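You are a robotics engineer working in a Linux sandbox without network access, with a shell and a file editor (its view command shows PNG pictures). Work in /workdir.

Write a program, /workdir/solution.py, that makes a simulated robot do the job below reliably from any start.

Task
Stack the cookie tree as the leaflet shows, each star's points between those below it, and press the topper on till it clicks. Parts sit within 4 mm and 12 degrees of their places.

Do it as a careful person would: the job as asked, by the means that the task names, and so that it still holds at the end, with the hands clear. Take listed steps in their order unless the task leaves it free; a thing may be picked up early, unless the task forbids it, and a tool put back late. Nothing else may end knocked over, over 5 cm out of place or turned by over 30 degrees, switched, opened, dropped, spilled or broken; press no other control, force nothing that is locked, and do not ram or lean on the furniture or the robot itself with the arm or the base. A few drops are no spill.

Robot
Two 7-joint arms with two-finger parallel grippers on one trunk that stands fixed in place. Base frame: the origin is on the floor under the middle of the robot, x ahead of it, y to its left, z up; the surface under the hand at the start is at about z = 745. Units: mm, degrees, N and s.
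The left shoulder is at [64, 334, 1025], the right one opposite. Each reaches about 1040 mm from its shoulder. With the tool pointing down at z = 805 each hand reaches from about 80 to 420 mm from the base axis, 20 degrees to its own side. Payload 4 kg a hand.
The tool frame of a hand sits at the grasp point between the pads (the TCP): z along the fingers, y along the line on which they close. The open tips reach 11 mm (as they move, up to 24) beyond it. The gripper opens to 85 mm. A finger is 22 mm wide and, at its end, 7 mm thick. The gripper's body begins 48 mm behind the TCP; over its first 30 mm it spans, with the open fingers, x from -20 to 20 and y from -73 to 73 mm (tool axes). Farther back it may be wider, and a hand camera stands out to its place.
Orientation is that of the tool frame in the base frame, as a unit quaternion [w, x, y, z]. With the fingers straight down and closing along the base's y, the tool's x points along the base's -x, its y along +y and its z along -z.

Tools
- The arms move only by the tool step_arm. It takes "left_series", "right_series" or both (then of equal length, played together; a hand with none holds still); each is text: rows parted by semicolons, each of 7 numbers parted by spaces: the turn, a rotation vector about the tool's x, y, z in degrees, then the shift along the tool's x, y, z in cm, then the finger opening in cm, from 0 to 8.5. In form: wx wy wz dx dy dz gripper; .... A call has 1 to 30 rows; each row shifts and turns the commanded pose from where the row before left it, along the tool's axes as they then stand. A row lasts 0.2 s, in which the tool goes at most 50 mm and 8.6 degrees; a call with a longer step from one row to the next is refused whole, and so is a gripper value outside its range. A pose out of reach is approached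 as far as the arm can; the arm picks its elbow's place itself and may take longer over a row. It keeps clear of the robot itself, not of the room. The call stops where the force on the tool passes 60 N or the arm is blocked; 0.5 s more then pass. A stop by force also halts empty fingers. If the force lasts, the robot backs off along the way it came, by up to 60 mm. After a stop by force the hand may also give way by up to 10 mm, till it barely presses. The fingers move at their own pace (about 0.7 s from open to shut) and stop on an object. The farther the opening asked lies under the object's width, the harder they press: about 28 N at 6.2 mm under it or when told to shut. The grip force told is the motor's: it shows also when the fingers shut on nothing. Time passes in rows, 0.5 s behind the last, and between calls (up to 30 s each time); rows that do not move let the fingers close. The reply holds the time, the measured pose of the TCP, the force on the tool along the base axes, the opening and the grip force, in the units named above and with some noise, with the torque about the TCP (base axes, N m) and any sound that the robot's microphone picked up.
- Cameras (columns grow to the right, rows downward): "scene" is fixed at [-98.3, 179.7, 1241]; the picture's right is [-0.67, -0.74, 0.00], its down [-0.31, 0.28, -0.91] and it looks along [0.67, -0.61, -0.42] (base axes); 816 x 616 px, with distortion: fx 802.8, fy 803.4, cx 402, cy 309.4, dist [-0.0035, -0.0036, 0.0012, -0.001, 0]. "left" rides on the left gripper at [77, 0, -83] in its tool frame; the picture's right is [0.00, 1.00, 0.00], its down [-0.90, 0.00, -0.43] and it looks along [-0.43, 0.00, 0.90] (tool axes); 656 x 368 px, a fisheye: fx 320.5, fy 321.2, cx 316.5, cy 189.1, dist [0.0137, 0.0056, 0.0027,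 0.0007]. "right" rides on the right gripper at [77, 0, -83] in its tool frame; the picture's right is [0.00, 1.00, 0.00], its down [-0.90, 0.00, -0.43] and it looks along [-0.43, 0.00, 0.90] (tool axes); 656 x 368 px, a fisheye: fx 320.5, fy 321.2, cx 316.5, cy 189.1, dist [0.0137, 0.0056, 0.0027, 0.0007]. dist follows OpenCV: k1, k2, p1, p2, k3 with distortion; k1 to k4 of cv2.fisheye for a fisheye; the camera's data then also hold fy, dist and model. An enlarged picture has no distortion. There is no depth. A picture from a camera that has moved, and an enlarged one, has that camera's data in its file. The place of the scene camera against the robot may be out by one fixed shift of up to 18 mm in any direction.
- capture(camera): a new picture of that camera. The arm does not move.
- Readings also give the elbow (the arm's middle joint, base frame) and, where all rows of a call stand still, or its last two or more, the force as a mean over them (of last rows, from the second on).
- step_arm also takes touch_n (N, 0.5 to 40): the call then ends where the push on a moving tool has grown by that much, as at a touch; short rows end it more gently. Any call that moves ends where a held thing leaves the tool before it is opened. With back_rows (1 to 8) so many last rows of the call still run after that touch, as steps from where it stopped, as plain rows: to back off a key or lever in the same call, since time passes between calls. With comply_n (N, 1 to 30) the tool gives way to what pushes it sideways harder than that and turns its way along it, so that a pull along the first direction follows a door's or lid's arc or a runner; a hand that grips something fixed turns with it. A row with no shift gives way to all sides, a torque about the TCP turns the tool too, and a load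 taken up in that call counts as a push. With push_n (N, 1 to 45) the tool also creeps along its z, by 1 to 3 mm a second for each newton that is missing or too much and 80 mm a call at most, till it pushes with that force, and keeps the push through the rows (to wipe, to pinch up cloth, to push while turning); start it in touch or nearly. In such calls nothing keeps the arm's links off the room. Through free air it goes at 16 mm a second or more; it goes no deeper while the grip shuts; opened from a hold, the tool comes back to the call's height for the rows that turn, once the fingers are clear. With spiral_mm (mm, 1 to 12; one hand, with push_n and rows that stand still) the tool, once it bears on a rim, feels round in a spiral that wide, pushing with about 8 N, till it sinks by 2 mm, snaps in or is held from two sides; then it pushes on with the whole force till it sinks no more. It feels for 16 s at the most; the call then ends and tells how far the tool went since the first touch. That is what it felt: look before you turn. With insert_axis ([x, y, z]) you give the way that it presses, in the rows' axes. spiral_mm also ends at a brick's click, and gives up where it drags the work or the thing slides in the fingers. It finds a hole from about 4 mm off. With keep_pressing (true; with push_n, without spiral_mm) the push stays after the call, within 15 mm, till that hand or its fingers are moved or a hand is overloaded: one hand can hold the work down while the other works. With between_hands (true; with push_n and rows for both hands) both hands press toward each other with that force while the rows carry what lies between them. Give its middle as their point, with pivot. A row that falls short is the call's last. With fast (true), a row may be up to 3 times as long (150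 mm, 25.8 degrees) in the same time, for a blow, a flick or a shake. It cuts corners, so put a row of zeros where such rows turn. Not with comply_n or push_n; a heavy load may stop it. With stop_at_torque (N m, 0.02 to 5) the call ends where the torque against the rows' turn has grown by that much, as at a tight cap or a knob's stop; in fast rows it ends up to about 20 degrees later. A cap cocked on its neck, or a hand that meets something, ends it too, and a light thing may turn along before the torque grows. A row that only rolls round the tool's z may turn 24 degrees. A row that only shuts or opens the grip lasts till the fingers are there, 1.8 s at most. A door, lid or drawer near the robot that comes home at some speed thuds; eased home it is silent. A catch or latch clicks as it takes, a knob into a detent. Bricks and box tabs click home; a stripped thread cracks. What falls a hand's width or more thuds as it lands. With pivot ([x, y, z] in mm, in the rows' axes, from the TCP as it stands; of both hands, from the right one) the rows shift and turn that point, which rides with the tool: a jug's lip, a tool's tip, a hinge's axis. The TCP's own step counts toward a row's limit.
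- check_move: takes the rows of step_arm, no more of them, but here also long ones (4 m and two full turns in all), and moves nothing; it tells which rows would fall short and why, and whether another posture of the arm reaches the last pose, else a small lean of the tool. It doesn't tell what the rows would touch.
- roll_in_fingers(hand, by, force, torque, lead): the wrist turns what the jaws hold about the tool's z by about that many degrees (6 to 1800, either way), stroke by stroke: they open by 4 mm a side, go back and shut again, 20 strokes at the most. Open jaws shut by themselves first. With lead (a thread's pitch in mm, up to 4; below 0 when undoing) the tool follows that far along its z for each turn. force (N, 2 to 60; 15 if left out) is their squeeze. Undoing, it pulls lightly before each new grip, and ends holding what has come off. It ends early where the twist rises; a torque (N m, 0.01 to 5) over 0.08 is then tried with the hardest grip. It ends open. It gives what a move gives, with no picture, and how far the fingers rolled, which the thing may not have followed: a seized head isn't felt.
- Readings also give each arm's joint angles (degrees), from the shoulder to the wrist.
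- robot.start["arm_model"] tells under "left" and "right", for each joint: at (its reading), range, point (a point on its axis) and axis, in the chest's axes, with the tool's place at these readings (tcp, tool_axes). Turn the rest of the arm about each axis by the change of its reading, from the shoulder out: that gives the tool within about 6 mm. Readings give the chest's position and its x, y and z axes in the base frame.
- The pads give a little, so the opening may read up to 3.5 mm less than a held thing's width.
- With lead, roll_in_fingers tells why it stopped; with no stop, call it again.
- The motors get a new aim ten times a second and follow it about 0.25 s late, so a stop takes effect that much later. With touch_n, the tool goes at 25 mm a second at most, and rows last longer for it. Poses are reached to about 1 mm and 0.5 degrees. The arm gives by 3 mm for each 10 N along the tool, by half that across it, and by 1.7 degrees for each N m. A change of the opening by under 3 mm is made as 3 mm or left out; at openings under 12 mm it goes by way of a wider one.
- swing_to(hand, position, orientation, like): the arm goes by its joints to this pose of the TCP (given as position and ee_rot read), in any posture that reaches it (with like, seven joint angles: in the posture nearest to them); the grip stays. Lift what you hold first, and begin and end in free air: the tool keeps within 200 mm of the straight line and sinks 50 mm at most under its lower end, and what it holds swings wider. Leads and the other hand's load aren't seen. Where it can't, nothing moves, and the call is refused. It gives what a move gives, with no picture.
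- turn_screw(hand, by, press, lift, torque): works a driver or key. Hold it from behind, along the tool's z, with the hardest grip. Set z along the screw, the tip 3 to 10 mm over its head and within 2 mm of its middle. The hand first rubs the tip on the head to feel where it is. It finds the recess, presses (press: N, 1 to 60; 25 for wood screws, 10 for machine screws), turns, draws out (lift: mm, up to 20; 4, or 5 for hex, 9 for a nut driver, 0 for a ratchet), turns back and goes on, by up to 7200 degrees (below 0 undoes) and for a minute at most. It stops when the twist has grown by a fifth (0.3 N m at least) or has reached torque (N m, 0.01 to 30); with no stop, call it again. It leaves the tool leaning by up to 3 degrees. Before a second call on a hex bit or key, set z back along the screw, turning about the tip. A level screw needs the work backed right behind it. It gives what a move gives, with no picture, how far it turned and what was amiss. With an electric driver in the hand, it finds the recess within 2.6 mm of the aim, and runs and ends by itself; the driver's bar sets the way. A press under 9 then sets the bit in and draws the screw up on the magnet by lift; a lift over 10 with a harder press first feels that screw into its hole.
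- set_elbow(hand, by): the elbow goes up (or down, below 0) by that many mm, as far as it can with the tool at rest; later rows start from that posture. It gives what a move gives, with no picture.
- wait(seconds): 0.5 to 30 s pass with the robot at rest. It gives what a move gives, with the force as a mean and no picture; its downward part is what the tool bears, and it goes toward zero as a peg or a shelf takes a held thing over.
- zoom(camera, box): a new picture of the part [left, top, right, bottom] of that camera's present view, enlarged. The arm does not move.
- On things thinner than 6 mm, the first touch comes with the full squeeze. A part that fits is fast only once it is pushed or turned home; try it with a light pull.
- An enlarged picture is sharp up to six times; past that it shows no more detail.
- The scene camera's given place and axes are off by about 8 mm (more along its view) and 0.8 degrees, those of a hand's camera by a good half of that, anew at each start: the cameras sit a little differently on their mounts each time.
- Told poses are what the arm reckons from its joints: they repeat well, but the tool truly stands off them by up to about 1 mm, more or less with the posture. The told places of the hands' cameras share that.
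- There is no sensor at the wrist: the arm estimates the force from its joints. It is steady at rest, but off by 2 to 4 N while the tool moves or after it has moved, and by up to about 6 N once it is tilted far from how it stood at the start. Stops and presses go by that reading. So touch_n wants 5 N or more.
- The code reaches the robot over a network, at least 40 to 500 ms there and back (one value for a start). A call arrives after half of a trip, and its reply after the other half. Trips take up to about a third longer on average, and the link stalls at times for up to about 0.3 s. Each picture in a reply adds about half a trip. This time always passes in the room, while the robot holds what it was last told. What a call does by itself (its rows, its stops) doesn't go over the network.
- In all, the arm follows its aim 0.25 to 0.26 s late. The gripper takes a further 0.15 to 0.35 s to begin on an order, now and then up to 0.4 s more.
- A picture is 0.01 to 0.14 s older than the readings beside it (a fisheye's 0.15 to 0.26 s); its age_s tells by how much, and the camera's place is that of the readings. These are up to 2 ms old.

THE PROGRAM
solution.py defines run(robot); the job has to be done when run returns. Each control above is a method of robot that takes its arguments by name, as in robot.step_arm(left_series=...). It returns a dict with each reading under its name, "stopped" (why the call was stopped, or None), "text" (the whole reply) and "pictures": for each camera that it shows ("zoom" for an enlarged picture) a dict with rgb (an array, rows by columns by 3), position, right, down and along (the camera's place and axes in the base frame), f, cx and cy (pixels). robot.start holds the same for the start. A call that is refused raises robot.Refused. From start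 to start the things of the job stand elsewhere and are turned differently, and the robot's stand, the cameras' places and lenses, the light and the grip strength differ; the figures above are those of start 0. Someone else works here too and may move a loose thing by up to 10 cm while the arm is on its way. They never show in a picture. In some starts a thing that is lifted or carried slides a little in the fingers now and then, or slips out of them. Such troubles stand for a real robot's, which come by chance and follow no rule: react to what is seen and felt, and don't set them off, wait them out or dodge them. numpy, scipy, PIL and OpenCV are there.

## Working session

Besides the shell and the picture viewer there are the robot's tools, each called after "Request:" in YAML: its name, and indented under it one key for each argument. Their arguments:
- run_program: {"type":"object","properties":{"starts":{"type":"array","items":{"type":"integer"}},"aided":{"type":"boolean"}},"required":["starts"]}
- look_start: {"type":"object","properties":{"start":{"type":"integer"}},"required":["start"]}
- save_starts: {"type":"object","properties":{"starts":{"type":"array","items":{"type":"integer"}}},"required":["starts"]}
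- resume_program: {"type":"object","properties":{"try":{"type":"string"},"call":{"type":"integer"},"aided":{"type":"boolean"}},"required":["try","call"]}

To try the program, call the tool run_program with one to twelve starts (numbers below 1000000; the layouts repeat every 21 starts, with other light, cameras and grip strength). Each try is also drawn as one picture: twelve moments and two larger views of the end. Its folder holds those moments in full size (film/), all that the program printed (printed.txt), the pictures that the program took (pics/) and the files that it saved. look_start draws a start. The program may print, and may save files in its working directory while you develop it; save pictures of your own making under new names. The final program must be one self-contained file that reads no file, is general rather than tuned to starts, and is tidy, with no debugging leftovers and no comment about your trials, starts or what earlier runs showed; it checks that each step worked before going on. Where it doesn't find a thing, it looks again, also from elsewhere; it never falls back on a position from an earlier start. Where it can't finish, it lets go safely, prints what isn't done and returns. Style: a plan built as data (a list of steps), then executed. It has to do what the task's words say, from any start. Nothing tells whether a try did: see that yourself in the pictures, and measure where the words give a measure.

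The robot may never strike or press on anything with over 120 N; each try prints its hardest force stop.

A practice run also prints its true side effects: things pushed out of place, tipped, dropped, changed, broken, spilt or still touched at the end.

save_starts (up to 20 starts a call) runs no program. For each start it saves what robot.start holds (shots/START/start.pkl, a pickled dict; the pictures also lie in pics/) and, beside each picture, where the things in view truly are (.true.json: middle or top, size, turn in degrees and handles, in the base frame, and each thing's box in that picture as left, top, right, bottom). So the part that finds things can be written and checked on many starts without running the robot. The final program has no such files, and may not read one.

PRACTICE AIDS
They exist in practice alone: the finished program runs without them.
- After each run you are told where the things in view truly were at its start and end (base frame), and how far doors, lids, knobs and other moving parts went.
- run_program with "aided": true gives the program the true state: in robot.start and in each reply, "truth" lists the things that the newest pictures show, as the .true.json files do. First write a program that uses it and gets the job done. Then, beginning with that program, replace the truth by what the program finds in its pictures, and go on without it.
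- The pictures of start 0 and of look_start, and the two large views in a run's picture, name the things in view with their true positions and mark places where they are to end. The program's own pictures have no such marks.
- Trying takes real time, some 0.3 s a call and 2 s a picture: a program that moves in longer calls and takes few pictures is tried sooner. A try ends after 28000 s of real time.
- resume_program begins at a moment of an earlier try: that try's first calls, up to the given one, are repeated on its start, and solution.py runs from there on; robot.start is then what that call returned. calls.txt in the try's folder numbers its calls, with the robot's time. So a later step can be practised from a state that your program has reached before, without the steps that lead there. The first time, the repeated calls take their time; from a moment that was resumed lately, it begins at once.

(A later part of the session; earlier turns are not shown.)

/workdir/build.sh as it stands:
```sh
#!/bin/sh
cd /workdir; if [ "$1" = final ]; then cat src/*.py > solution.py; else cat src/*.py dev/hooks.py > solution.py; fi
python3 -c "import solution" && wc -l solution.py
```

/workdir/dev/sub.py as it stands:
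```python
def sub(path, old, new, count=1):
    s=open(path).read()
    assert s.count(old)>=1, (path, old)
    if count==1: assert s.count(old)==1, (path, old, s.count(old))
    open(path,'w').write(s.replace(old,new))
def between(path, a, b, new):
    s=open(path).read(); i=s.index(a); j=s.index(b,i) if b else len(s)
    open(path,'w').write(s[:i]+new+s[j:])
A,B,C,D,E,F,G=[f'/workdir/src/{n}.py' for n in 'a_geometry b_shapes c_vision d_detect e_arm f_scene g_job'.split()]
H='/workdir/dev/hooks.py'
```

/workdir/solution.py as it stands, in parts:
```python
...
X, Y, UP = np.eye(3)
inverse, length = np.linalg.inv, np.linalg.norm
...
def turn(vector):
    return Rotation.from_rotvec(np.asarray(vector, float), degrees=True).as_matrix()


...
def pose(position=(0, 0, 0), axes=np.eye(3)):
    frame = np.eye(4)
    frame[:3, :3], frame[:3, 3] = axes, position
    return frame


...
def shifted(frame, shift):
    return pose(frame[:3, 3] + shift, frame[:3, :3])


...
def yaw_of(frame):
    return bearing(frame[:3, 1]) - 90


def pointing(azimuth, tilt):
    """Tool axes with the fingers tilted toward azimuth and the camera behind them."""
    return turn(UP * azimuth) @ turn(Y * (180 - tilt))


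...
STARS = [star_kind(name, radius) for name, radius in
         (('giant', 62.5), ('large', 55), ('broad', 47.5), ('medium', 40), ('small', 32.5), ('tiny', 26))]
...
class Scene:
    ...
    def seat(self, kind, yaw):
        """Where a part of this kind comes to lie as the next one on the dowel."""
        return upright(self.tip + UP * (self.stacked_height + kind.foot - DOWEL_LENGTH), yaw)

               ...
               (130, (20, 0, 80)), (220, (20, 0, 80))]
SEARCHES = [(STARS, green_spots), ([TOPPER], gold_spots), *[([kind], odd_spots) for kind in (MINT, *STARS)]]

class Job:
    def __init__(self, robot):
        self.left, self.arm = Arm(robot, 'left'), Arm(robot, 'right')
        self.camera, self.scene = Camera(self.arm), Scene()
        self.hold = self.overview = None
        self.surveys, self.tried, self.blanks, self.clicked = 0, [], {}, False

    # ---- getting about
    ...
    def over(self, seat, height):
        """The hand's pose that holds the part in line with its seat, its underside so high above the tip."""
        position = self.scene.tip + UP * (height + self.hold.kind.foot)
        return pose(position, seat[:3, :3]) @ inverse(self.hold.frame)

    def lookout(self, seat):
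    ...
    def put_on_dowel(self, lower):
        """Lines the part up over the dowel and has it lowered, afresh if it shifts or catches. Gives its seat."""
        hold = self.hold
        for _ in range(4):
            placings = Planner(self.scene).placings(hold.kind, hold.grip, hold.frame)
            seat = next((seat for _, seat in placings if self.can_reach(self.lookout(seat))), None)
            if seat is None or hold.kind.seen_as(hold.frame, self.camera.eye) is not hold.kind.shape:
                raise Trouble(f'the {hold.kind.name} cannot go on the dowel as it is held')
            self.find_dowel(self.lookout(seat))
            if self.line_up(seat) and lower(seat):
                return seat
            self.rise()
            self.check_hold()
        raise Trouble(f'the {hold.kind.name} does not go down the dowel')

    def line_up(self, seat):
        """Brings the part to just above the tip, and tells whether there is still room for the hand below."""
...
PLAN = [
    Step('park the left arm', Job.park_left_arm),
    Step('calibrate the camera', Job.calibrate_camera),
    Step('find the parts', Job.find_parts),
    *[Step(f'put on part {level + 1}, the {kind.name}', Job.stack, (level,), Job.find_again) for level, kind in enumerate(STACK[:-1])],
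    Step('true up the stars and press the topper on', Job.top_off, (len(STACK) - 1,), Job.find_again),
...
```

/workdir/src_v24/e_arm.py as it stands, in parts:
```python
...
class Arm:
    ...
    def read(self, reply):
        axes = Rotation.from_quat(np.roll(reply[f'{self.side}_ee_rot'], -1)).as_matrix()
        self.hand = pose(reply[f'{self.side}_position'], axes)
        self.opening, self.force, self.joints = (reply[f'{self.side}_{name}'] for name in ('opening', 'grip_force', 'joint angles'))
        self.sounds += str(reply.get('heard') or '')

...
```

Request:
run_program:
  starts: [216,212,217]
  aided: true

```text
start 216: the program ran to its end; ended at 558 s after 321 calls; force stops 0; side effects: none; picture: runs/036_start216/film.png
truly, at the start (base frame, mm): marble cookie stand middle [678.0, -444.0, 832.0], turned 176.0 degrees; giant star cookie middle [572.0, -190.0, 766.0], turned -90.0 degrees; ring mint middle [545.0, -392.0, 751.0], turned 115.0 degrees; large star cookie middle [572.0, -680.0, 766.0], turned -77.0 degrees; ring mint middle [389.0, -396.0, 751.0], turned 12.0 degrees; broad star cookie middle [694.0, -245.0, 766.0], turned -64.0 degrees; ring mint middle [732.0, -36.0, 751.0], turned -132.0 degrees; medium star cookie middle [694.0, -625.0, 766.0], turned -51.0 degrees; ring mint middle [533.0, -860.0, 751.0], turned 78.0 degrees; small star cookie middle [687.0, -130.0, 766.0], turned -38.0 degrees; ring mint middle [452.0, -467.0, 751.0], turned 133.0 degrees; tiny star cookie middle [687.0, -740.0, 766.0], turned -25.0 degrees; ring mint middle [670.0, -829.0, 751.0], turned -50.0 degrees; gold sugar topper middle [532.0, -790.0, 781.0], turned -90.0 degrees; pale cooling board middle [627.0, -195.0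, 753.0], turned -90.0 degrees; dark cooling board middle [627.0, -675.0, 753.0], turned -90.0 degrees
truly, at the end (base frame, mm): marble cookie stand middle [678.0, -444.0, 832.0], turned 176.0 degrees; giant star cookie middle [677.0, -443.0, 772.0], turned -31.0 degrees; ring mint middle [678.0, -444.0, 784.0], turned 67.0 degrees; large star cookie middle [677.0, -443.0, 795.0], turned -62.0 degrees; ring mint middle [389.0, -396.0, 751.0], turned 12.0 degrees; broad star cookie middle [694.0, -245.0, 766.0], turned -64.0 degrees; ring mint middle [732.0, -36.0, 751.0], turned -132.0 degrees; medium star cookie middle [694.0, -625.0, 766.0], turned -51.0 degrees; ring mint middle [533.0, -860.0, 751.0], turned 78.0 degrees; small star cookie middle [687.0, -130.0, 766.0], turned -38.0 degrees; ring mint middle [452.0, -467.0, 751.0], turned 133.0 degrees; tiny star cookie middle [687.0, -740.0, 766.0], turned -25.0 degrees; ring mint middle [670.0, -829.0, 751.0], turned -50.0 degrees; gold sugar topper middle [532.0, -790.0, 781.0], turned -90.0 degrees; dark cooling board middle [627.0, -675.0, 753.0], turned -90.0 degrees
put on part 1, the giant star: the giant star cannot go on the dowel as it is held
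put on part 1, the giant star: the giant star cannot go on the dowel as it is held
The cookie tree is done.

start 212: the program ran to its end; ended at 392 s after 196 calls; force stops 0; side effects: none; picture: runs/036_start212/film.png
truly, at the start (base frame, mm): marble cookie stand middle [588.0, -423.0, 832.0], turned -88.0 degrees; giant star cookie middle [576.0, -191.0, 766.0], turned -90.0 degrees; ring mint middle [393.0, -224.0, 751.0], turned 169.0 degrees; large star cookie middle [486.0, -681.0, 766.0], turned -77.0 degrees; ring mint middle [470.0, -382.0, 751.0], turned 46.0 degrees; broad star cookie middle [697.0, -246.0, 766.0], turned -64.0 degrees; ring mint middle [794.0, -22.0, 751.0], turned 144.0 degrees; medium star cookie middle [608.0, -626.0, 766.0], turned -51.0 degrees; ring mint middle [452.0, -479.0, 751.0], turned -138.0 degrees; small star cookie middle [691.0, -131.0, 766.0], turned -38.0 degrees; ring mint middle [708.0, -475.0, 751.0], turned -52.0 degrees; tiny star cookie middle [601.0, -741.0, 766.0], turned -25.0 degrees; ring mint middle [648.0, -805.0, 761.0], turned -160.0 degrees; gold sugar topper middle [438.0, -803.0, 781.0], turned -77.0 degrees; dark cooling board middle [541.0, -676.0, 753.0], turned -90.0 degrees
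truly, at the end (base frame, mm): marble cookie stand middle [588.0, -423.0, 832.0], turned -88.0 degrees; giant star cookie middle [588.0, -424.0, 772.0], turned -92.0 degrees; ring mint middle [393.0, -224.0, 751.0], turned 169.0 degrees; large star cookie middle [588.0, -423.0, 795.0], turned -62.0 degrees; ring mint middle [470.0, -382.0, 751.0], turned 46.0 degrees; broad star cookie middle [697.0, -246.0, 766.0], turned -64.0 degrees; ring mint middle [587.0, -424.0, 784.0], turned -178.0 degrees; medium star cookie middle [608.0, -626.0, 766.0], turned -51.0 degrees; ring mint middle [452.0, -479.0, 751.0], turned -138.0 degrees; small star cookie middle [691.0, -131.0, 766.0], turned -38.0 degrees; ring mint middle [708.0, -475.0, 751.0], turned -52.0 degrees; tiny star cookie middle [601.0, -741.0, 766.0], turned -25.0 degrees; ring mint middle [648.0, -805.0, 761.0], turned -160.0 degrees; gold sugar topper middle [438.0, -803.0, 781.0], turned -77.0 degrees; dark cooling board middle [541.0, -676.0, 753.0], turned -90.0 degrees
The cookie tree is done.

start 217: the program ran to its end; ended at 408 s after 197 calls; force stops 0; side effects: none; picture: runs/036_start217/film.png
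truly, at the start (base frame, mm): marble cookie stand middle [550.0, -533.0, 832.0], turned -92.0 degrees; giant star cookie middle [552.0, -294.0, 766.0], turned -91.0 degrees; ring mint middle [692.0, -494.0, 751.0], turned -108.0 degrees; large star cookie middle [532.0, -820.0, 766.0], turned -88.0 degrees; ring mint middle [428.0, -622.0, 751.0], turned 124.0 degrees; broad star cookie middle [673.0, -351.0, 766.0], turned -65.0 degrees; ring mint middle [768.0, -126.0, 751.0], turned 3.0 degrees; medium star cookie middle [662.0, -790.0, 766.0], turned -62.0 degrees; ring mint middle [688.0, -580.0, 751.0], turned -86.0 degrees; small star cookie middle [668.0, -236.0, 766.0], turned -39.0 degrees; ring mint middle [675.0, -696.0, 756.0], turned -27.0 degrees; tiny star cookie middle [633.0, -901.0, 766.0], turned -36.0 degrees; ring mint middle [531.0, -704.0, 761.0], turned 83.0 degrees; gold sugar topper middle [455.0, -918.0, 781.0], turned 139.0 degrees; pale cooling board middle [607.0, -300.0, 753.0], turned -91.0 degrees
truly, at the end (base frame, mm): marble cookie stand middle [550.0, -533.0, 832.0], turned -92.0 degrees; giant star cookie middle [550.0, -532.0, 772.0], turned -89.0 degrees; ring mint middle [692.0, -494.0, 751.0], turned -108.0 degrees; large star cookie middle [549.0, -533.0, 795.0], turned -59.0 degrees; ring mint middle [428.0, -622.0, 751.0], turned 124.0 degrees; broad star cookie middle [673.0, -351.0, 766.0], turned -65.0 degrees; ring mint middle [550.0, -532.0, 784.0], turned -11.0 degrees; medium star cookie middle [662.0, -790.0, 766.0], turned -62.0 degrees; ring mint middle [688.0, -580.0, 751.0], turned -86.0 degrees; small star cookie middle [668.0, -236.0, 766.0], turned -39.0 degrees; ring mint middle [675.0, -696.0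, 756.0], turned -27.0 degrees; tiny star cookie middle [633.0, -901.0, 766.0], turned -36.0 degrees; ring mint middle [531.0, -704.0, 761.0], turned 83.0 degrees; gold sugar topper middle [455.0, -918.0, 781.0], turned 139.0 degrees; pale cooling board middle [607.0, -300.0, 753.0], turned -91.0 degrees
The cookie tree is done.
```

```bash
cd /workdir && cp dev/final_v24.py solution.py; grep -v "locate\|inspect" runs/036_start216/log.txt | awk '/put on part 1/{f=1} f' | grep -v "   \. " | cut -c1-260 | head -120; grep calibration runs/036_*/log.txt
```

```text
[ 172.1 c95] ===== put on part 1, the giant star (real 283)
[ 172.1 c95] grasps giant star 25 ('[ 572.9 -190.3  761.8] y89.6 l0.0', 'hand', '[ 599.9 -237.9  783.5] y-240.4 l160.0', 'grip', 0, 'cost', 1.1)
[ 185.7 c99] follow_up [41] 0.89 [ 573.4 -191.2  762.5] y89.7 l0.0 moved [ 0.5 -1.   0.7] | giant sta [572.0, -190.0, 766.0] y-90.0 t0
[ 190.8 c102] follow_up [41, 42] 0.83 [ 574.1 -191.   761.7] y89.7 l0.0 moved [ 0.8  0.2 -0.8] | giant sta [572.0, -190.0, 766.0] y-90.0 t0
[ 195.2 c105] CLASP 65.1 57.566666666666656 63.7 14.6 2.0
[ 195.2 c106] gauge 43 0.83 [-0.1  1.  -1. ] [0.2 0.3 0.3] vs plan [-0.1 -0.7  0. ]
[ 196.8 c108] hold 44 [0.82] local [ 0.1  0.  -0.1] tip [-103.   253.6 -136.7] y-269.9 l0.3 | giant sta [572.0, -189.0, 787.0] y-90.0 t0
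[ 203.5 c113] dowel [ 678.2 -443.6  920. ] was [ 677.5 -444.4  919. ] hand [ 649.4 -491.3 1001. ] y59.8 l160.4 | marble co [678.0, -444.0, 832.0] y176.0 t0
[ 203.5 c114] hold 47 [0.7] local [ 0.1  0.  -0.5] tip [ 28.6 -19.4  58.9] y29.9 l0.1 | giant sta [707.0, -460.0, 983.0] y-150.0 t0
[ 206.9 c116]   home_in [-0.4  0.2 -0.5]
[ 206.9 c117] hold 48 [0.76] local [ 0.1  0.  -0.6] tip [-0.6  0.4  9.6] y29.9 l0.1 | giant sta [677.0, -440.0, 933.0] y-150.0 t0
[ 208.2 c118]   home_in [0.1 0.3 0.2]
[ 210.0 c120] hold 49 [0.06, 0.27, 0.8, 0.8, 0.8, 0.8] local [0.2 0.1 0.1] CHANGE [ -5.2   0.  -13.6] [  0.3 -16.   -0.1] tip [0.2 0.5 2. ] y31.3 l16.0 | giant sta [677.0, -442.0, 926.0] y-150.0 t16
[ 211.9 c122] hold 50 [0.78] local [ 0.  -0.  -0.1] tip [ 0.   0.2 54.6] y31.3 l15.8 | giant sta [677.0, -442.0, 978.0] y-150.0 t15
[ 211.9 c122] TROUBLE the giant star cannot go on the dowel as it is held pic 50 last fit (0.78, '[ 678.5 -442.8  974. ] y31.2 l15.7')
[ 212.9 c123] SET DOWN
[ 275.9 c153] stand 0.67 [ 675.8 -445.5  919.4] y0.0 l0.0
[ 275.9 c153] leaflet 0.55 [ 782.5 -435.5  747.3] y-0.3 l27.8
[ 275.9 c153] boards [(0.58, '[ 626.1 -675.3  750. ] y-270.0 l0.0'), (0.47, '[ 621.8 -193.5  750.2] y89.6 l0.0')]
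[ 289.5 c158] grasps giant star 24 ('[ 381.5 -699.   745.1] y30.5 l0.0', 'hand', '[ 354.6 -746.6  766.7] y60.5 l160.0', 'grip', 0, 'cost', 1.2)
[ 300.7 c162] follow_up [63] 0.83 [ 381.2 -699.5  746.4] y30.6 l0.0 moved [-0.4 -0.5  1.3] | giant sta [382.0, -698.0, 750.0] y151.0 t0
[ 305.8 c165] follow_up [63, 64] 0.78 [ 382.1 -700.   745.7] y30.5 l0.0 moved [ 0.9 -0.5 -0.7] | giant sta [382.0, -698.0, 750.0] y151.0 t0
[ 309.3 c167] CLASP 65.1 57.099999999999994 63.7 16.0 2.0
[ 309.3 c168] gauge 65 0.82 [-0.5  0.9 -1.9] [ 0.6 -0.2  0.4] vs plan [ 0.4 -0.6 -0.2]
[ 310.8 c170] hold 66 [0.81] local [ 0. -0. -0.] tip [-293.3 -255.  -153.2] y30.7 l0.1 | giant sta [383.0, -697.0, 770.0] y151.0 t0
[ 318.5 c175] dowel [ 677.6 -444.3  920.1] was [ 675.8 -445.5  919.4] hand [ 647.9 -492.1 1000.9] y59.7 l160.0 | marble co [678.0, -444.0, 832.0] y176.0 t0
[ 318.5 c176] hold 69 [0.69] local [-0.1 -0.  -0.3] tip [ 28.7 -19.9  60.8] y29.4 l0.2 | giant sta [707.0, -460.0, 984.0] y150.0 t0
[ 322.2 c178]   home_in [-0.  -0.5  1. ]
[ 322.2 c179] hold 70 [0.75] local [-0.1 -0.  -0.4] tip [-0.2 -0.4 10.8] y29.9 l0.2 | giant sta [678.0, -441.0, 934.0] y150.0 t1
[ 323.6 c180]   home_in [ 0.1  0.1 -0.2]
[ 325.1 c182] hold 71 [0.06, 0.21, 0.75, 0.8, 0.8, 0.79] local [ 0.2 -0.1  0.4] CHANGE [ -5.2  -0.1 -14.4] [  0.6 -16.9  -0.1] tip [0.3 0.2 2.4] y30.8 l17.0 | giant sta [677.0, -442.0, 926.0] y151.0 t16
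[ 327.1 c184] hold 72 [0.79] local [ 0.1 -0.   0. ] tip [-0.3  0.  55.7] y30.8 l16.9 | giant sta [677.0, -442.0, 979.0] y151.0 t16
[ 327.1 c184] TROUBLE the giant star cannot go on the dowel as it is held pic 72 last fit (0.79, '[ 677.7 -443.6  975.2] y30.8 l16.9')
[ 328.1 c185] SET DOWN
[ 405.3 c217] stand 0.57 [ 677.2 -444.7  919.3] y0.0 l0.0
[ 405.3 c217] leaflet 0.49 [ 782.  -435.1  747.2] y-0.2 l27.4
[ 405.3 c217] boards [(0.6, '[ 626.4 -675.3  750.1] y-270.0 l0.0'), (0.41, '[ 626.9 -192.2  750.1] y89.6 l0.0')]
[ 414.2 c221] grasps giant star 24 ('[ 379.5 -701.5  745.6] y30.8 l0.0', 'hand', '[ 352.8 -749.3  767.3] y60.8 l160.0', 'grip', 0, 'cost', 1.2)
[ 424.6 c225] follow_up [85] 0.82 [ 379.5 -702.8  746.1] y30.8 l0.0 moved [ 0.  -1.3  0.4] | giant sta [380.0, -701.0, 750.0] y-29.0 t0
[ 429.7 c228] follow_up [85, 86] 0.80 [ 380.  -703.2  745.6] y30.8 l0.0 moved [ 0.5 -0.5 -0.4] | giant sta [380.0, -701.0, 750.0] y-29.0 t0
[ 433.0 c230] CLASP 65.1 57.099999999999994 63.7 16.4 2.0
[ 433.0 c231] gauge 87 0.84 [-0.4  1.  -1.2] [ 0.1 -0.   0. ] vs plan [ 0.3 -1.   0. ]
[ 434.6 c233] hold 88 [0.83] local [ 0.   0.  -0.1] tip [-296.8 -259.2 -153.7] y30.7 l0.1 | giant sta [380.0, -702.0, 770.0] y-29.0 t0
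[ 442.4 c238] dowel [ 677.8 -444.1  919.5] was [ 677.2 -444.7  919.3] hand [ 649.1 -491.5 1001.1] y60.1 l160.0 | marble co [678.0, -444.0, 832.0] y176.0 t0
[ 442.4 c239] hold 91 [0.72] local [-0.   0.  -0.3] tip [ 29.6 -19.2  60.1] y29.6 l0.0 | giant sta [707.0, -461.0, 984.0] y-30.0 t0
[ 446.0 c241]   home_in [ 0.6 -0.8  0.2]
[ 446.0 c242] hold 92 [0.77] local [-0.1  0.  -0.3] tip [ 0.4 -0.5 10.2] y29.6 l0.0 | giant sta [678.0, -442.0, 934.0] y-30.0 t0
[ 447.3 c243]   home_in [0.3 0.1 0.3]
[ 449.1 c245] hold 93 [0.76] local [ 0.1 -0.  -0.4] tip [ -0.1  -1.6 -12.6] y29.9 l0.1 | giant sta [677.0, -443.0, 911.0] y-30.0 t0
[ 452.4 c247] hold 94 [0.73] local [ 0.1 -0.1 -0. ] tip [ -0.4  -1.4 -59.6] y29.9 l0.1 | giant sta [677.0, -443.0, 864.0] y-30.0 t0
[ 455.7 c249] hold 95 [0.77] local [ 0.1 -0.1  0.2] tip [  -0.2   -1.2 -104.8] y29.8 l0.1 | giant sta [677.0, -443.0, 819.0] y-30.0 t0
[ 459.1 c251] hold 96 [0.82] local [ 0.1 -0.1  0.3] tip [  -0.2   -1.2 -150.4] y29.9 l0.1 | giant sta [677.0, -443.0, 774.0] y-30.0 t0
[ 462.2 c254] SEATED giant star 97 0.81 [-0.3  0.7  0.3] dyaw -0.3 | giant sta [677.0, -443.0, 772.0] y-31.0 t0
[ 462.2 c254] ===== put on part 2, the mint (real 769)
[ 462.2 c254] grasps mint 2498 ('[ 547.6 -393.5  751. ] y78.9 l0.0', 'hand', '[ 546.1 -401.4  771.8] y78.9 l142.0', 'grip', 4, 'cost', 2.4)
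[ 475.2 c258] follow_up [98] 0.90 [ 545.3 -392.2  751.8] y78.5 l0.0 moved [-2.3  1.3  0.8] | ring mint [545.0, -392.0, 751.0] y115.0 t0
[ 480.3 c261] follow_up [98, 99] 0.90 [ 546.  -392.   751.2] y77.4 l0.0 moved [ 0.7  0.2 -0.5] | ring mint [545.0, -392.0, 751.0] y115.0 t0
[ 483.3 c263] CLASP 25 17.0 25.2 22.7 2.0
[ 483.3 c264] gauge 100 0.93 [0. 0. 0.] [ 0.9 -0.2 -0. ] vs plan [ 0.1 -1.2  0.7]
[ 484.9 c266] hold 101 [0.96] local [ 0.3  0.1 -0.1] tip [-131.4   52.2 -148.1] y76.9 l0.4 | ring mint [545.0, -391.0, 771.0] y115.0 t0
[ 491.0 c271] dowel [ 678.7 -443.8  920.3] was [ 678.  -443.9  919.2] hand [ 670.1 -446.9 1006.7] y30.0 l141.9 | marble co [677.0, -444.0, 832.0] y176.0 t0
[ 491.0 c272] hold 104 [0.95] local [ 0.3  0.1 -0.1] tip [ 16.4 -30.5  65.6] y29.7 l0.3 | ring mint [695.0, -473.0, 985.0] y68.0 t1
[ 494.5 c274]   home_in [ 0.4  0.1 -0.1]
[ 494.5 c275] hold 105 [0.93] local [ 0.2  0.1 -0.1] tip [ 0.8  0.5 15.9] y29.3 l0.2 | ring mint [679.0, -442.0, 935.0] y67.0 t0
[ 495.8 c276]   home_in [-0.5  0.4 -0.2]
[ 497.4 c278] hold 106 [0.96] local [ 0.3  0.1 -0.1] tip [ 0.1 -0.8 -7.3] y29.8 l0.3 | ring mint [678.0, -443.0, 912.0] y68.0 t1
[ 500.5 c280] hold 107 [0.85] local [ 0.2  0.1 -0.1] tip [  0.3  -1.  -50.3] y29.3 l0.3 | ring mint [678.0, -443.0, 869.0] y67.0 t1
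[ 503.6 c282] hold 108 [0.87] local [ 0.3  0.1 -0.1] tip [  0.1  -0.7 -92.3] y29.4 l0.3 | ring mint [678.0, -443.0, 827.0] y67.0 t1
[ 506.8 c284] hold 109 [0.86] local [ 0.2  0.1 -0.1] tip [   0.7   -1.5 -134.8] y29.4 l0.2 | ring mint [678.0, -444.0, 784.0] y67.0 t0
[ 509.6 c287] SEATED mint 110 0.88 [ 0.9 -1.2  0.3] dyaw 0.1 | ring mint [678.0, -444.0, 784.0] y67.0 t0
[ 509.6 c287] ===== put on part 3, the large star (real 841)
[ 509.6 c287] grasps large star 17 ('[ 573.6 -680.7  762.4] y-17.4 l0.0', 'hand', '[ 525.9 -691.4  785.6] y12.6 l160.0', 'grip', 0, 'cost', 0.3)
[ 518.0 c291] follow_up [111] 0.91 [ 571.4 -681.5  762.1] y-17.2 l0.0 moved [-2.2 -0.8 -0.3] | large sta [572.0, -680.0, 766.0] y-77.0 t0
[ 523.1 c294] follow_up [111, 112] 0.89 [ 571.7 -681.6  762.4] y-17.3 l0.0 moved [ 0.3 -0.1  0.3] | large sta [572.0, -680.0, 766.0] y-77.0 t0
[ 526.3 c296] CLASP 57.6 49.6 56.3 16.5 2.0
[ 526.3 c297] gauge 113 0.92 [ 0.2  1.4 -0.4] [-0.  -0.5 -0.3] vs plan [ 0.7 -0.4  0.2]
[ 527.8 c299] hold 114 [0.9] local [ 0.  0. -0.] tip [-107.8 -238.8 -137.9] y-16.7 l0.3 | large sta [572.0, -680.0, 786.0] y-76.0 t0
[ 534.4 c304] dowel [ 677.1 -444.6  919.9] was [ 679.3 -443.4  919.7] hand [ 637.  -466.4 1003.6] y28.9 l160.3 | marble co [678.0, -444.0, 832.0] y176.0 t0
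[ 534.4 c305] hold 117 [0.71] local [ 0.1  0.  -0.3] tip [-15.5  31.5  60.4] y-0.4 l0.3 | large sta [663.0, -411.0, 984.0] y-60.0 t0
[ 537.8 c307]   home_in [-0.3  0.3 -0.1]
[ 537.8 c308] hold 118 [0.7] local [ 0.   0.  -0.3] tip [-0.1  0.8 10.1] y-0.4 l0.3 | large sta [678.0, -442.0, 933.0] y-60.0 t0
[ 539.1 c309]   home_in [ 0.2 -0.7  0.4]
[ 540.9 c311] hold 119 [0.73] local [-0.  -0.  -0.4] tip [ -0.3  -0.7 -12.9] y-0.6 l0.3 | large sta [678.0, -443.0, 910.0] y-60.0 t1
[ 544.8 c313] hold 120 [0.69] local [ 0.1 -0.1  0.3] tip [ -0.3  -0.5 -70.1] y-0.6 l0.2 | large sta [677.0, -443.0, 854.0] y-60.0 t0
[ 548.8 c315] hold 121 [0.69] local [ 0.1 -0.1  0.5] tip [  -0.5   -0.6 -126.9] y-0.7 l0.2 | large sta [677.0, -443.0, 797.0] y-60.0 t1
[ 551.7 c318] SEATED large star 122 0.79 [1.1 0.5 0.5] dyaw -1.3 | large sta [677.0, -443.0, 795.0] y-62.0 t0
[ 551.7 c318] ===== clear the hands (real 906)
runs/036_start212/log.txt:[  62.0 c28] calibration (array([2.4, 0.8, 5.1]), array([0.5, 0.1, 0.2]))
runs/036_start216/log.txt:[  53.5 c28] calibration (array([-1.3, -0.2, -7.3]), array([-0.3,  0.8,  0.4]))
runs/036_start217/log.txt:[  64.4 c28] calibration (array([-0.8, -3. , -1.2]), array([ 0.3, -0.3,  0.2]))
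```

```bash
cd /workdir && cat > dev/t77.py <<'E'
import glob,re,numpy as np
np.set_printoptions(precision=1,suppress=True,linewidth=200)
V=lambda s:np.array([float(x) for x in re.findall(r'-?\d+\.?\d*',s)])
rows=[]
for f in sorted(glob.glob('runs/0[123]*/log.txt')):
    L=open(f).read().splitlines(); cal=None; E=[]; D=[];catch=0;n=0; prev=None;kind=None; T=[]
    for l in L:
        if '] calibration (' in l: cal=V(l.split('calibration')[1])
        if '=====' in l: kind=l
        m=re.search(r'dowel \[(.*?)\] was .* hand \[.*\] y(\S+) l\S+ \| marble co \[(.*?)\]',l)
        if m: tip=V(m[1]); yaw=np.radians(float(m[2])); R=np.array([[np.cos(yaw),np.sin(yaw)],[-np.sin(yaw),np.cos(yaw)]]); true=V(m[3]); prev='d'
        m=re.search(r'hold \d+ .* tip \[(.*?)\] y\S+ l(\S+) \| (.*?) \[(.*?)\]',l)
        if m and prev and 'star' in kind and 'topper' not in kind:
            off=V(m[1])
            if 8<off[2]<12.5 and prev=='d' and abs(off[:2]).max()<3:
                E.append(R@(V(m[4])[:2]-true[:2]-off[:2])); D.append([*(R@(tip[:2]-true[:2])),tip[2]-919]); prev='h'
            elif prev=='h':
                n+=1; catch+=off[2]>-8; prev=None
                if off[2]<-8: T.append(R@off[:2])
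    if len(E)>=3 and cal is not None:
        print(f[5:-8].ljust(14),len(E),'miss',np.mean(E,0),'sd',np.std(E,0),'dowel',np.mean(D,0),'threaded',np.mean(T,0),'cal',cal,'catch',catch,'/',n); rows.append([*np.mean(E,0),*np.mean(D,0),*cal,*np.mean(T,0)])
R=np.array(rows); print(R.mean(0),R.std(0)); np.set_printoptions(precision=2); print(np.corrcoef(R.T)[:2])
E
python3 dev/t77.py
```

```text
023_start43    6 miss [ 1.4 -0.5] sd [0.7 0.5] dowel [ 0.2 -0.2 -0.1] threaded [-0.4  0.1] cal [-1.  -1.7  5.3  0.  -0.1  0.2] catch 0 / 6
023_start47    6 miss [ 0.3 -0. ] sd [0.4 0.4] dowel [ 0.2  0.  -0.4] threaded [-0.2  0.1] cal [-1.7 -3.   5.4  0.3  0.2  0.6] catch 0 / 6
023_start52    6 miss [ 0.8 -0.2] sd [0.6 0.5] dowel [1.1 0.2 0.2] threaded [-0.   0.2] cal [ 2.5 -3.   5.2 -0.2 -0.1  0.3] catch 0 / 6
023_start80    6 miss [0.3 0.1] sd [0.2 0.2] dowel [0.5 0.8 0. ] threaded [ 0.1 -0.2] cal [ 1.4 -1.2 -1.   0.3 -0.   0.1] catch 0 / 6
025_start46    6 miss [-0.8  0.3] sd [0.8 0.4] dowel [ 2.  -0.2 -1.1] threaded [ 0.1 -0.1] cal [  4.7   5.1 -12.8   0.5  -0.1   0.5] catch 0 / 6
025_start49    6 miss [0.6 0.1] sd [0.6 0.2] dowel [0.2 0.6 0.1] threaded [-0.1 -0.2] cal [ 1.5 -2.4 12.3 -0.6 -0.2  0. ] catch 0 / 6
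025_start50    7 miss [ 1.3 -0.1] sd [0.4 0.3] dowel [ 0.7 -0.1  0.3] threaded [-0.1 -0.1] cal [ 2.3 -2.9  5.2  0.   0.  -0.3] catch 0 / 7
025_start60    6 miss [0.6 0.6] sd [0.7 0.7] dowel [ 0.7 -0.3  0. ] threaded [-0.2 -0.1] cal [-3.6  2.7  1.   0.   0.  -0.1] catch 0 / 6
025_start61    6 miss [-0.1 -0.5] sd [0.7 0.5] dowel [ 0.5  0.2 -0. ] threaded [-0.   0.4] cal [ 1.8  8.2 -9.2 -0.1 -0.3  0.5] catch 0 / 6
025_start73    6 miss [ 1.1 -0.6] sd [0.3 0.4] dowel [ 0.9 -0.2 -0.1] threaded [-0.2  0.2] cal [ 5.2 -0.1 -1.7 -0.3 -0.   0.3] catch 0 / 6
026_start100   6 miss [ 0.3 -0. ] sd [0.6 0.5] dowel [ 0.1  0.2 -0.2] threaded [-0.1 -0.2] cal [-2.2 -0.1 -3.  -0.4 -0.3 -0.2] catch 0 / 6
026_start101   7 miss [-0.6 -0.1] sd [1.4 1.1] dowel [-0.1 -0.4 -0.2] threaded [ 0.6 -0.1] cal [ 0.8 -2.8  6.5  0.2 -0.6  0.2] catch 0 / 7
026_start104   7 miss [-0.7  1.4] sd [1.  1.1] dowel [ 0.9  0.  -0.4] threaded [0.1 0.2] cal [ 2.   3.1  4.1 -0.1  0.3  0.1] catch 2 / 7
026_start105   4 miss [0.1 0.2] sd [0.8 0.5] dowel [ 0.4 -0.1  0.3] threaded [0. 0.] cal [ 6.  -4.8  0.2  0.1 -0.6  0.4] catch 0 / 4
026_start106   6 miss [ 0.3 -0.8] sd [0.6 0.3] dowel [ 0.3 -0.2  0. ] threaded [-0.3  0.2] cal [-1.8 -0.2  1.   0.2 -0.5 -0.2] catch 0 / 6
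027_start113   6 miss [ 0.6 -0.3] sd [0.5 0.5] dowel [ 1.3 -0.1 -0.1] threaded [ 0.2 -0.1] cal [-2.5 -2.5  7.7  0.4 -0.8 -0.4] catch 0 / 6
027_start114   6 miss [0.7 0. ] sd [0.8 0.5] dowel [ 1.2  0.4 -0. ] threaded [0.  0.2] cal [-2.8 -0.9 11.7  0.3 -0.4 -0. ] catch 0 / 6
029_start126   9 miss [ 0.9 -0.3] sd [0.5 0.6] dowel [ 0.7  0.3 -0.1] threaded [-0.3  0. ] cal [-0.8 -0.4 -1.2 -0.1 -0.3 -0.9] catch 2 / 9
029_start128   6 miss [0.7 0.1] sd [0.6 0.2] dowel [0.9 0.1 0.4] threaded [-0.1 -0.2] cal [ 1.  -2.  13.   0.7 -0.1 -0.3] catch 0 / 6
029_start129   6 miss [ 0.8 -0.2] sd [0.6 0.4] dowel [ 1.   0.1 -0. ] threaded [-0.   0.3] cal [-0.2 -1.1  4.2  0.5 -0.5  0.3] catch 0 / 6
029_start132   6 miss [0.2 0.1] sd [0.6 0.4] dowel [ 0.4  0.8 -0.4] threaded [-0.1  0. ] cal [-6.2  2.6  1.8  0.1 -0.3 -0. ] catch 0 / 6
029_start137   8 miss [ 1.1 -0.5] sd [0.5 0.7] dowel [-0.1 -0.4  0.6] threaded [-0.4 -0.1] cal [ 0.3 -2.5  1.4 -0.6  0.3 -0.5] catch 2 / 8
029_start138   6 miss [0.5 0.1] sd [0.4 0.5] dowel [ 0.4 -0.1  0.1] threaded [-0.2 -0. ] cal [ 3.1  0.4  7.4  0.1 -0.1 -0.1] catch 0 / 6
029_start139   9 miss [ 1.1 -0.7] sd [0.7 0.4] dowel [-0.5 -0.6  0.2] threaded [-0.3  0. ] cal [-1.  -3.9  5.   0.   0.3 -0.1] catch 2 / 9
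029_start140   6 miss [ 0.4 -0. ] sd [0.4 0.5] dowel [ 0.2 -0.3  0.3] threaded [-0.1  0.2] cal [ 1.9 -1.1  0.8 -0.1 -0.2  0.3] catch 0 / 6
029_start142   6 miss [ 0.9 -0.1] sd [0.4 0.4] dowel [ 0.5  0.5 -0. ] threaded [-0.4 -0.2] cal [ 3.2 -3.8 -3.6 -0.4  0.1 -0.1] catch 0 / 6
029_start146   6 miss [1.  0.1] sd [0.5 0.2] dowel [1.3 0.4 0.3] threaded [-0.3  0.3] cal [ 3.5  5.6  1.1  0.3  0.3 -0.1] catch 0 / 6
030_start147   6 miss [0.  0.2] sd [0.5 0.4] dowel [0.2 0.2 0.2] threaded [-0.  -0.2] cal [-0.1  1.3 -5.7 -0.   0.1 -0.3] catch 0 / 6
030_start148   10 miss [ 0.7 -0.7] sd [0.5 0.6] dowel [ 0.2  0.2 -0.3] threaded [-0.4  0.2] cal [ 2.2  0.3  0.7 -0.7 -0.2 -0.4] catch 4 / 10
030_start151   7 miss [ 0.8 -0.4] sd [0.4 0.4] dowel [ 0.6 -0.1 -0.4] threaded [-0.2  0.3] cal [ 4.2  1.9 11.7 -0.2  0.2 -0.2] catch 1 / 7
030_start155   6 miss [ 0.7 -0. ] sd [0.5 0.3] dowel [ 0.9  0.4 -0.4] threaded [ 0.1 -0.3] cal [ 0.8 -1.9  9.5 -0.1 -0.2  0.1] catch 0 / 6
030_start158   6 miss [ 0.4 -0.1] sd [0.4 0.2] dowel [ 0.1 -0.1  0.1] threaded [-0.3  0.1] cal [ 2.7  3.1 -2.4  0.  -0.6  0.1] catch 0 / 6
030_start159   6 miss [-0.2 -0.4] sd [0.3 0.4] dowel [-0.2  0.5  0.7] threaded [0.1 0.2] cal [ 1.5  2.3  1.7  0.4  0.  -0.3] catch 0 / 6
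030_start163   13 miss [1.5 0.5] sd [1.  0.4] dowel [0.1 0.3 0.3] threaded [-0.5 -0.2] cal [-6.1 -3.9 -0.6 -0.3  0.2 -0.6] catch 7 / 13
030_start179   6 miss [0.2 0.5] sd [0.4 0.5] dowel [0.5 0.3 0.2] threaded [ 0.  -0.2] cal [ 0.   3.6 -4.4  0.3 -0.2 -0.1] catch 0 / 6
030_start180   6 miss [ 0.1 -0.5] sd [0.3 0.3] dowel [-0.2 -0.6 -0.1] threaded [ 0. -0.] cal [ 1.7  5.1  3.2  0.1 -0.4 -0.2] catch 0 / 6
030_start184   6 miss [0.8 0.2] sd [0.2 0.2] dowel [ 0.7 -0.6  0.1] threaded [ 0.  -0.2] cal [-1.7  2.3  9.6 -0.  -0.2 -0.3] catch 0 / 6
031_start149   8 miss [ 0.9 -0.8] sd [0.8 0.6] dowel [ 0.7 -0.5  0.2] threaded [0.1 0.4] cal [-2.9  1.2 21.8  0.2  0.1 -0.3] catch 2 / 8
031_start150   6 miss [0.7 0.3] sd [0.4 0.4] dowel [0.3 0.1 0. ] threaded [-0.1  0. ] cal [-5.3  5.5  7.3 -0.3  0.5  0.3] catch 0 / 6
031_start152   7 miss [1.  0.4] sd [0.8 0.2] dowel [ 0.6 -0.2  0.4] threaded [-0.3 -0.3] cal [ 1.8 -1.4 -4.9 -0.2  0.2  0.6] catch 1 / 7
031_start153   10 miss [1.1 0.2] sd [0.9 0.6] dowel [0.3 0.5 0.5] threaded [-0.4 -0.1] cal [-4.  -1.4 -0.3 -0.   0.3 -0.2] catch 4 / 10
031_start154   6 miss [-0.   0.2] sd [0.3 0.3] dowel [ 0.6  0.6 -0.3] threaded [-0.  -0.1] cal [ 0.3  3.  -0.5  0.3 -0.   0.3] catch 0 / 6
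031_start156   6 miss [0.2 0. ] sd [0.9 0.6] dowel [ 0.8  0.1 -0.4] threaded [-0.1  0. ] cal [ 3.2  2.8  0.7 -0.2  0.  -0.5] catch 0 / 6
031_start157   6 miss [ 0.8 -0.2] sd [0.2 0.4] dowel [ 0.8 -0.6 -0. ] threaded [ 0. -0.] cal [ 3.6 -1.6 -1.5  0.1  0.4 -0.6] catch 0 / 6
031_start160   6 miss [ 0.4 -0.4] sd [0.6 0.3] dowel [ 0.8 -0.   0.2] threaded [ 0.1 -0.1] cal [ 1.5 -2.4  7.3 -0.3 -0.2 -0.2] catch 0 / 6
031_start161   6 miss [0.5 0.2] sd [0.2 0.3] dowel [ 0.6 -0.2 -0. ] threaded [-0.1  0.3] cal [-2.4  3.2 -6.8  0.4  0.2  0.2] catch 0 / 6
031_start162   6 miss [ 0.5 -0.3] sd [0.4 0.5] dowel [ 0.6 -0.1  0.4] threaded [-0.   0.2] cal [ 0.8  4.4  6.2  0.1 -0.2  0. ] catch 0 / 6
036_start216   4 miss [2.1 1.6] sd [0.9 0.4] dowel [-0.3  0.1  0.9] threaded [-1.  -0.6] cal [-1.3 -0.2 -7.3 -0.3  0.8  0.4] catch 2 / 4
[ 0.6 -0.   0.5  0.   0.   0.4  0.3  2.4  0.  -0.1 -0.  -0.1  0. ] [0.6 0.5 0.5 0.3 0.3 2.8 3.  6.4 0.3 0.3 0.3 0.2 0.2]
[[ 1.   -0.03 -0.17 -0.04  0.5  -0.24 -0.39  0.15 -0.33  0.42 -0.21 -0.71 -0.23]
 [-0.03  1.    0.1   0.26  0.09 -0.13  0.1  -0.3   0.03  0.39  0.26 -0.19 -0.53]]
```

```bash
cd /workdir && cat > dev/t78.py <<'E'
import glob,re,numpy as np,pickle
np.set_printoptions(precision=2,suppress=True,linewidth=200)
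V=lambda s:np.array([float(x) for x in re.findall(r'-?\d+\.?\d*',s)])
rows=[]
for f in sorted(glob.glob('runs/0[123]*/log.txt')):
    L=open(f).read().splitlines(); prev=None;kind=None; cal=None
    for l in L:
        if '] calibration (' in l: cal=V(l.split('calibration')[1])
        if '=====' in l: kind=l.split('(real')[0].split()[-2 if 'star (' in l else -1]
        if '] gauge' in l: st=V(re.findall(r'\[(.*?)\]',l)[1])
        m=re.search(r'dowel \[(.*?)\] was .* hand \[.*\] y(\S+) l(\S+) \| marble co \[(.*?)\]',l)
        if m: tip=V(m[1]); yaw=np.radians(float(m[2])); R=np.array([[np.cos(yaw),np.sin(yaw)],[-np.sin(yaw),np.cos(yaw)]]); true=V(m[4]); prev='d'; loc=[]
        m=re.search(r'hold \d+ .* local \[(.*?)\].* tip \[(.*?)\] y\S+ l(\S+) \| (.*?) \[(.*?)\]',l)
        if m and prev and cal is not None:
            off=V(m[2])
            if (14<off[2]<18.5 if kind=='mint' else 8<off[2]<12.5) and prev=='d' and abs(off[:2]).max()<3:
                row=dict(run=f[5:-8],kind=kind,miss=R@(V(m[5])[:2]-true[:2]-off[:2]),dowel=np.array([*(R@(tip[:2]-true[:2])),tip[2]-919]),cal=cal,local=V(m[1]),st=st,yaw=np.degrees(yaw)); prev='h'
            elif prev=='h':
                row['catch']=off[2]>-8+6*(kind=='mint') or float(m[3])>6; row['thr']=R@off[:2]; row['lean']=float(m[3]); rows.append(row); prev=None
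pickle.dump(rows,open('/tmp/rows.pkl','wb'))
for k in 'giant large broad medium small tiny mint on'.split():
    S=[r for r in rows if r['kind']==k and abs(r['miss']).max()<6]
    if S: print(k,len(S),'miss',np.mean([r['miss'] for r in S],0),np.std([r['miss'] for r in S],0),'dowel',np.mean([r['dowel'] for r in S],0),'thr',np.mean([r['thr'] for r in S if not r['catch']],0),'catch',sum(r['catch'] for r in S))
for r in rows:
    if r['catch']: print(r['run'],r['kind'],r['miss'],r['dowel'],r['local'],r['st'],r['lean'])
S=[r for r in rows if r['kind'] in 'giant large broad medium small tiny'.split() and abs(r['miss']).max()<6]
f=np.array([r['miss'][0] for r in S]); c=np.array([r['catch'] for r in S])
for lo in np.arange(-3,4,.5): m=(f>=lo)&(f<lo+.5); print(lo,m.sum(),c[m].sum())
zbar={run:np.mean([r['dowel'][2] for r in rows if r['run']==run]) for run in {r['run'] for r in rows}}
X=np.array([[1,zbar[r['run']],r['dowel'][2]-zbar[r['run']],r['local'][0],r['local'][2],*r['st']] for r in S]); b=np.linalg.lstsq(X,f,rcond=None)[0]; print(b,X.std(0),f.std(),(f-X@b).std())
E
python3 dev/t78.py
```

```text
giant 65 miss [0.82 0.28] [0.89 0.67] dowel [0.52 0.2  0.1 ] thr [-0.02 -0.03] catch 10
large 57 miss [ 0.47 -0.01] [0.91 0.86] dowel [ 0.44 -0.03  0.03] thr [-0.07 -0.03] catch 7
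broad 53 miss [ 0.48 -0.11] [0.95 0.64] dowel [0.45 0.03 0.08] thr [-0.08  0.01] catch 5
medium 52 miss [ 0.48 -0.32] [0.75 0.54] dowel [ 0.45 -0.11  0.06] thr [-0.06  0.05] catch 5
small 46 miss [ 0.54 -0.1 ] [0.61 0.5 ] dowel [0.62 0.11 0.01] thr [-0.14  0.  ] catch 0
tiny 48 miss [ 0.82 -0.12] [0.76 0.54] dowel [ 0.55  0.05 -0.03] thr [-0.3   0.11] catch 4
mint 285 miss [-0.04 -0.1 ] [0.64 0.57] dowel [0.76 0.07 0.33] thr [ 0.31 -0.  ] catch 0
on 9 miss [-0.64  0.1 ] [0.46 0.7 ] dowel [ 0.56  0.02 -0.94] thr [0.43 0.03] catch 0
026_start101 broad [-1.95 -2.04] [-0.26 -0.66 -0.2 ] [-0.1 -0.2 -0.2] [ 0.3  1.2 -0.4] 7.2
026_start104 large [-1.74  2.64] [ 2.2  -0.05 -2.2 ] [ 0.1  0.  -0.1] [-0.2  1.6 -1.1] 10.3
026_start104 large [-2.27  2.52] [0.2 0.3 0. ] [-0.  0. -0.] [-0.2  1.8 -1. ] 13.0
029_start126 giant [ 0.36 -0.04] [-0.05  0.54  0.6 ] [-0.  -0.  -0.4] [ 0.9  0.9 -0.5] 9.6
029_start126 medium [ 1.47 -1.22] [ 2.83 -0.44 -2.5 ] [ 0.2  0.  -0.2] [ 0.9  0.9 -0.5] 21.9
029_start137 large [ 1.46 -0.28] [ 0.52 -0.3   0.  ] [-0.1 -0.  -0.4] [1.8 2.4 0. ] 15.1
029_start137 tiny [ 1.91 -0.29] [ 0.27 -0.73  0.4 ] [ 0.2 -0.  -0.1] [ 1.8  3.2 -0.5] 27.8
029_start139 giant [ 1.81 -0.35] [-0.48 -0.16  0.8 ] [ 0.2 -0.1 -0.5] [1.  1.3 0.6] 11.1
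029_start139 medium [ 2.02 -0.71] [-0.   -0.81 -0.3 ] [ 0.2  0.  -0.3] [ 0.5  1.1 -0.5] 16.8
030_start148 broad [1.48 0.05] [ 0.16  0.32 -0.3 ] [ 0.   0.  -0.3] [ 1.   0.8 -1.1] 16.7
030_start148 medium [ 1.29 -0.76] [ 0.31 -0.07 -0.4 ] [-0.1 -0.   0. ] [ 1.8  0.4 -0.5] 22.4
030_start148 medium [ 0.5  -0.05] [-0.11  0.92 -0.8 ] [-0.1 -0.1  0.3] [ 1.8  0.4 -0.5] 0.1
030_start148 medium [ 0.69 -1.61] [-0.78 -0.06 -0.3 ] [ 0.  -0.1  0.2] [ 1.8  0.4 -0.5] 0.1
030_start151 tiny [ 1.01 -0.66] [ 1.11 -0.26 -1.3 ] [ 0.1 -0.1 -0.1] [2.4 3.5 0. ] 25.6
030_start163 giant [4.1  0.44] [1.55 0.29 0.2 ] [-0.1  0.  -0.4] [ 0.2  1.  -1.1] 14.2
030_start163 giant [2.12 0.7 ] [1.21 1.12 0.1 ] [ 0.2  0.  -0.5] [-0.2  0.9 -1. ] 12.3
030_start163 giant [1.79 1.31] [ 0.77  1.1  -0.2 ] [-0.  -0.  -0.2] [-0.2  0.9 -1. ] 0.2
030_start163 giant [1.27 1.02] [-0.62  1.14  0.8 ] [-0.1 -0.  -0.6] [-0.2  0.9 -1. ] 0.4
030_start163 large [1.51 0.36] [ 0.01 -0.36  0.5 ] [-0. -0. -0.] [ 0.6  1.3 -0.2] 13.4
030_start163 large [2.82 0.36] [0.72 0.02 0.  ] [ 0.1 -0.  -0.5] [ 0.1  0.7 -1.6] 17.4
030_start163 tiny [2.11 0.02] [ 0.96 -0.34  0.  ] [ 0.2  0.  -0.2] [ 0.3  1.7 -0.4] 12.4
031_start149 broad [ 2.64 -1.1 ] [ 1.73 -0.36 -0.1 ] [-0.  -0.  -0.3] [ 0.6  0.3 -1.8] 16.7
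031_start149 broad [ 0.95 -0.83] [ 0.77 -0.71 -0.5 ] [ 0.   0.  -0.1] [ 0.8  0.5 -1. ] 16.8
031_start152 broad [2.09 0.35] [ 0.82 -0.46  1.  ] [ 0.1 -0.  -0.4] [ 0.8  1.8 -1.5] 14.3
031_start153 giant [2.37 0.9 ] [1.08 0.73 1.  ] [-0.1  0.  -0.3] [ 0.8  1.5 -0.8] 12.5
031_start153 giant [0.26 0.95] [0.3  1.09 0.3 ] [-0.   0.  -0.2] [ 0.8  1.5 -0.8] 0.1
031_start153 large [ 1.58 -0.32] [0.13 0.06 0.7 ] [ 0.2  0.1 -0.4] [2.1 3.3 2.1] 11.9
031_start153 tiny [ 2.62 -0.43] [ 1.98  0.27 -0.7 ] [-0.  -0.  -0.1] [ 1.4  3.3 -1.1] 24.1
033_start152 large [2.31 0.4 ] [ 2.27  0.53 -0.1 ] [-0.  -0.  -0.2] [ 0.7  1.  -0.4] 13.5
036_start216 giant [2.91 2.16] [0.45 0.03 1.  ] [ 0.1  0.  -0.6] [-0.1  1.  -1. ] 16.0
036_start216 giant [3.04 1.54] [-0.46  0.19  1.1 ] [-0.1 -0.  -0.4] [-0.5  0.9 -1.9] 17.0
-3.0 1 0
-2.5 1 1
-2.0 5 2
-1.5 4 0
-1.0 12 0
-0.5 36 0
0.0 78 3
0.5 88 2
1.0 58 6
1.5 23 5
2.0 8 6
2.5 5 4
3.0 1 1
3.5 0 0
[ 0.    0.84 -0.08 -0.15 -0.7   0.35  0.01 -0.1 ] [0.   0.28 0.52 0.13 0.17 0.52 0.72 0.59] 0.8424155920811606 0.7924052598958271
```

```bash
cd /workdir && python3 - <<'E'
exec(open('/workdir/dev/sub.py').read())
sub(G,"""SEARCHES = [""","""# A star tips up in the fingers if the dowel touches the near side of its hole, so it is held a hair short.
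# Each time it catches, the next of these offsets (ahead, to the left, up) is used.
STAR_OFFSETS = [(-.8, 0, 0), (-2, 0, 0), (-.8, 0, 0), (-1.2, 1.2, 0), (-1.2, -1.2, 0), (.6, 0, 0)]
SEARCHES = [""")
sub(G,"""        self.surveys, self.tried, self.blanks, self.clicked = 0, [], {}, False
""","""        self.surveys = self.catches = 0
        self.tried, self.blanks, self.clicked = [], {}, False
""")
sub(G,"""        return pose(position, seat[:3, :3]) @ inverse(self.hold.frame)
""","""        hand = pose(position, seat[:3, :3]) @ inverse(self.hold.frame)
        offset = STAR_OFFSETS[self.catches % len(STAR_OFFSETS)]
        return shifted(hand, turn(UP * yaw_of(hand)) @ offset) if self.hold.kind in STARS else hand
""")
sub(G,"""            if self.line_up(seat) and lower(seat):
                return seat
""","""            if self.line_up(seat) and lower(seat):
                self.catches = 0
                return seat
            self.catches += 1
""")
E
diff -r src_v24 src; ./build.sh && cat >> solution.py <<'E'
PLAN[6:-1] = []
E
python3 - <<'E'
from solution import *
h=pose((0,0,0),pointing(60,20)); print(yaw_of(h), h[:3,2].round(2), (turn(UP*yaw_of(h))@STAR_OFFSETS[0]).round(2))
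E
```

```text
diff -r src_v24/g_job.py src/g_job.py
10a11,13
> # A star tips up in the fingers if the dowel touches the near side of its hole, so it is held a hair short.
> # Each time it catches, the next of these offsets (ahead, to the left, up) is used.
> STAR_OFFSETS = [(-.8, 0, 0), (-2, 0, 0), (-.8, 0, 0), (-1.2, 1.2, 0), (-1.2, -1.2, 0), (.6, 0, 0)]
19c22,23
<         self.surveys, self.tried, self.blanks, self.clicked = 0, [], {}, False
---
>         self.surveys = self.catches = 0
>         self.tried, self.blanks, self.clicked = [], {}, False
327c331,333
<         return pose(position, seat[:3, :3]) @ inverse(self.hold.frame)
---
>         hand = pose(position, seat[:3, :3]) @ inverse(self.hold.frame)
>         offset = STAR_OFFSETS[self.catches % len(STAR_OFFSETS)]
>         return shifted(hand, turn(UP * yaw_of(hand)) @ offset) if self.hold.kind in STARS else hand
346a353
>                 self.catches = 0
347a355
>             self.catches += 1
2002 solution.py
59.99999999999997 [ 0.2  0.3 -0.9] [-0.4 -0.7  0. ]
```

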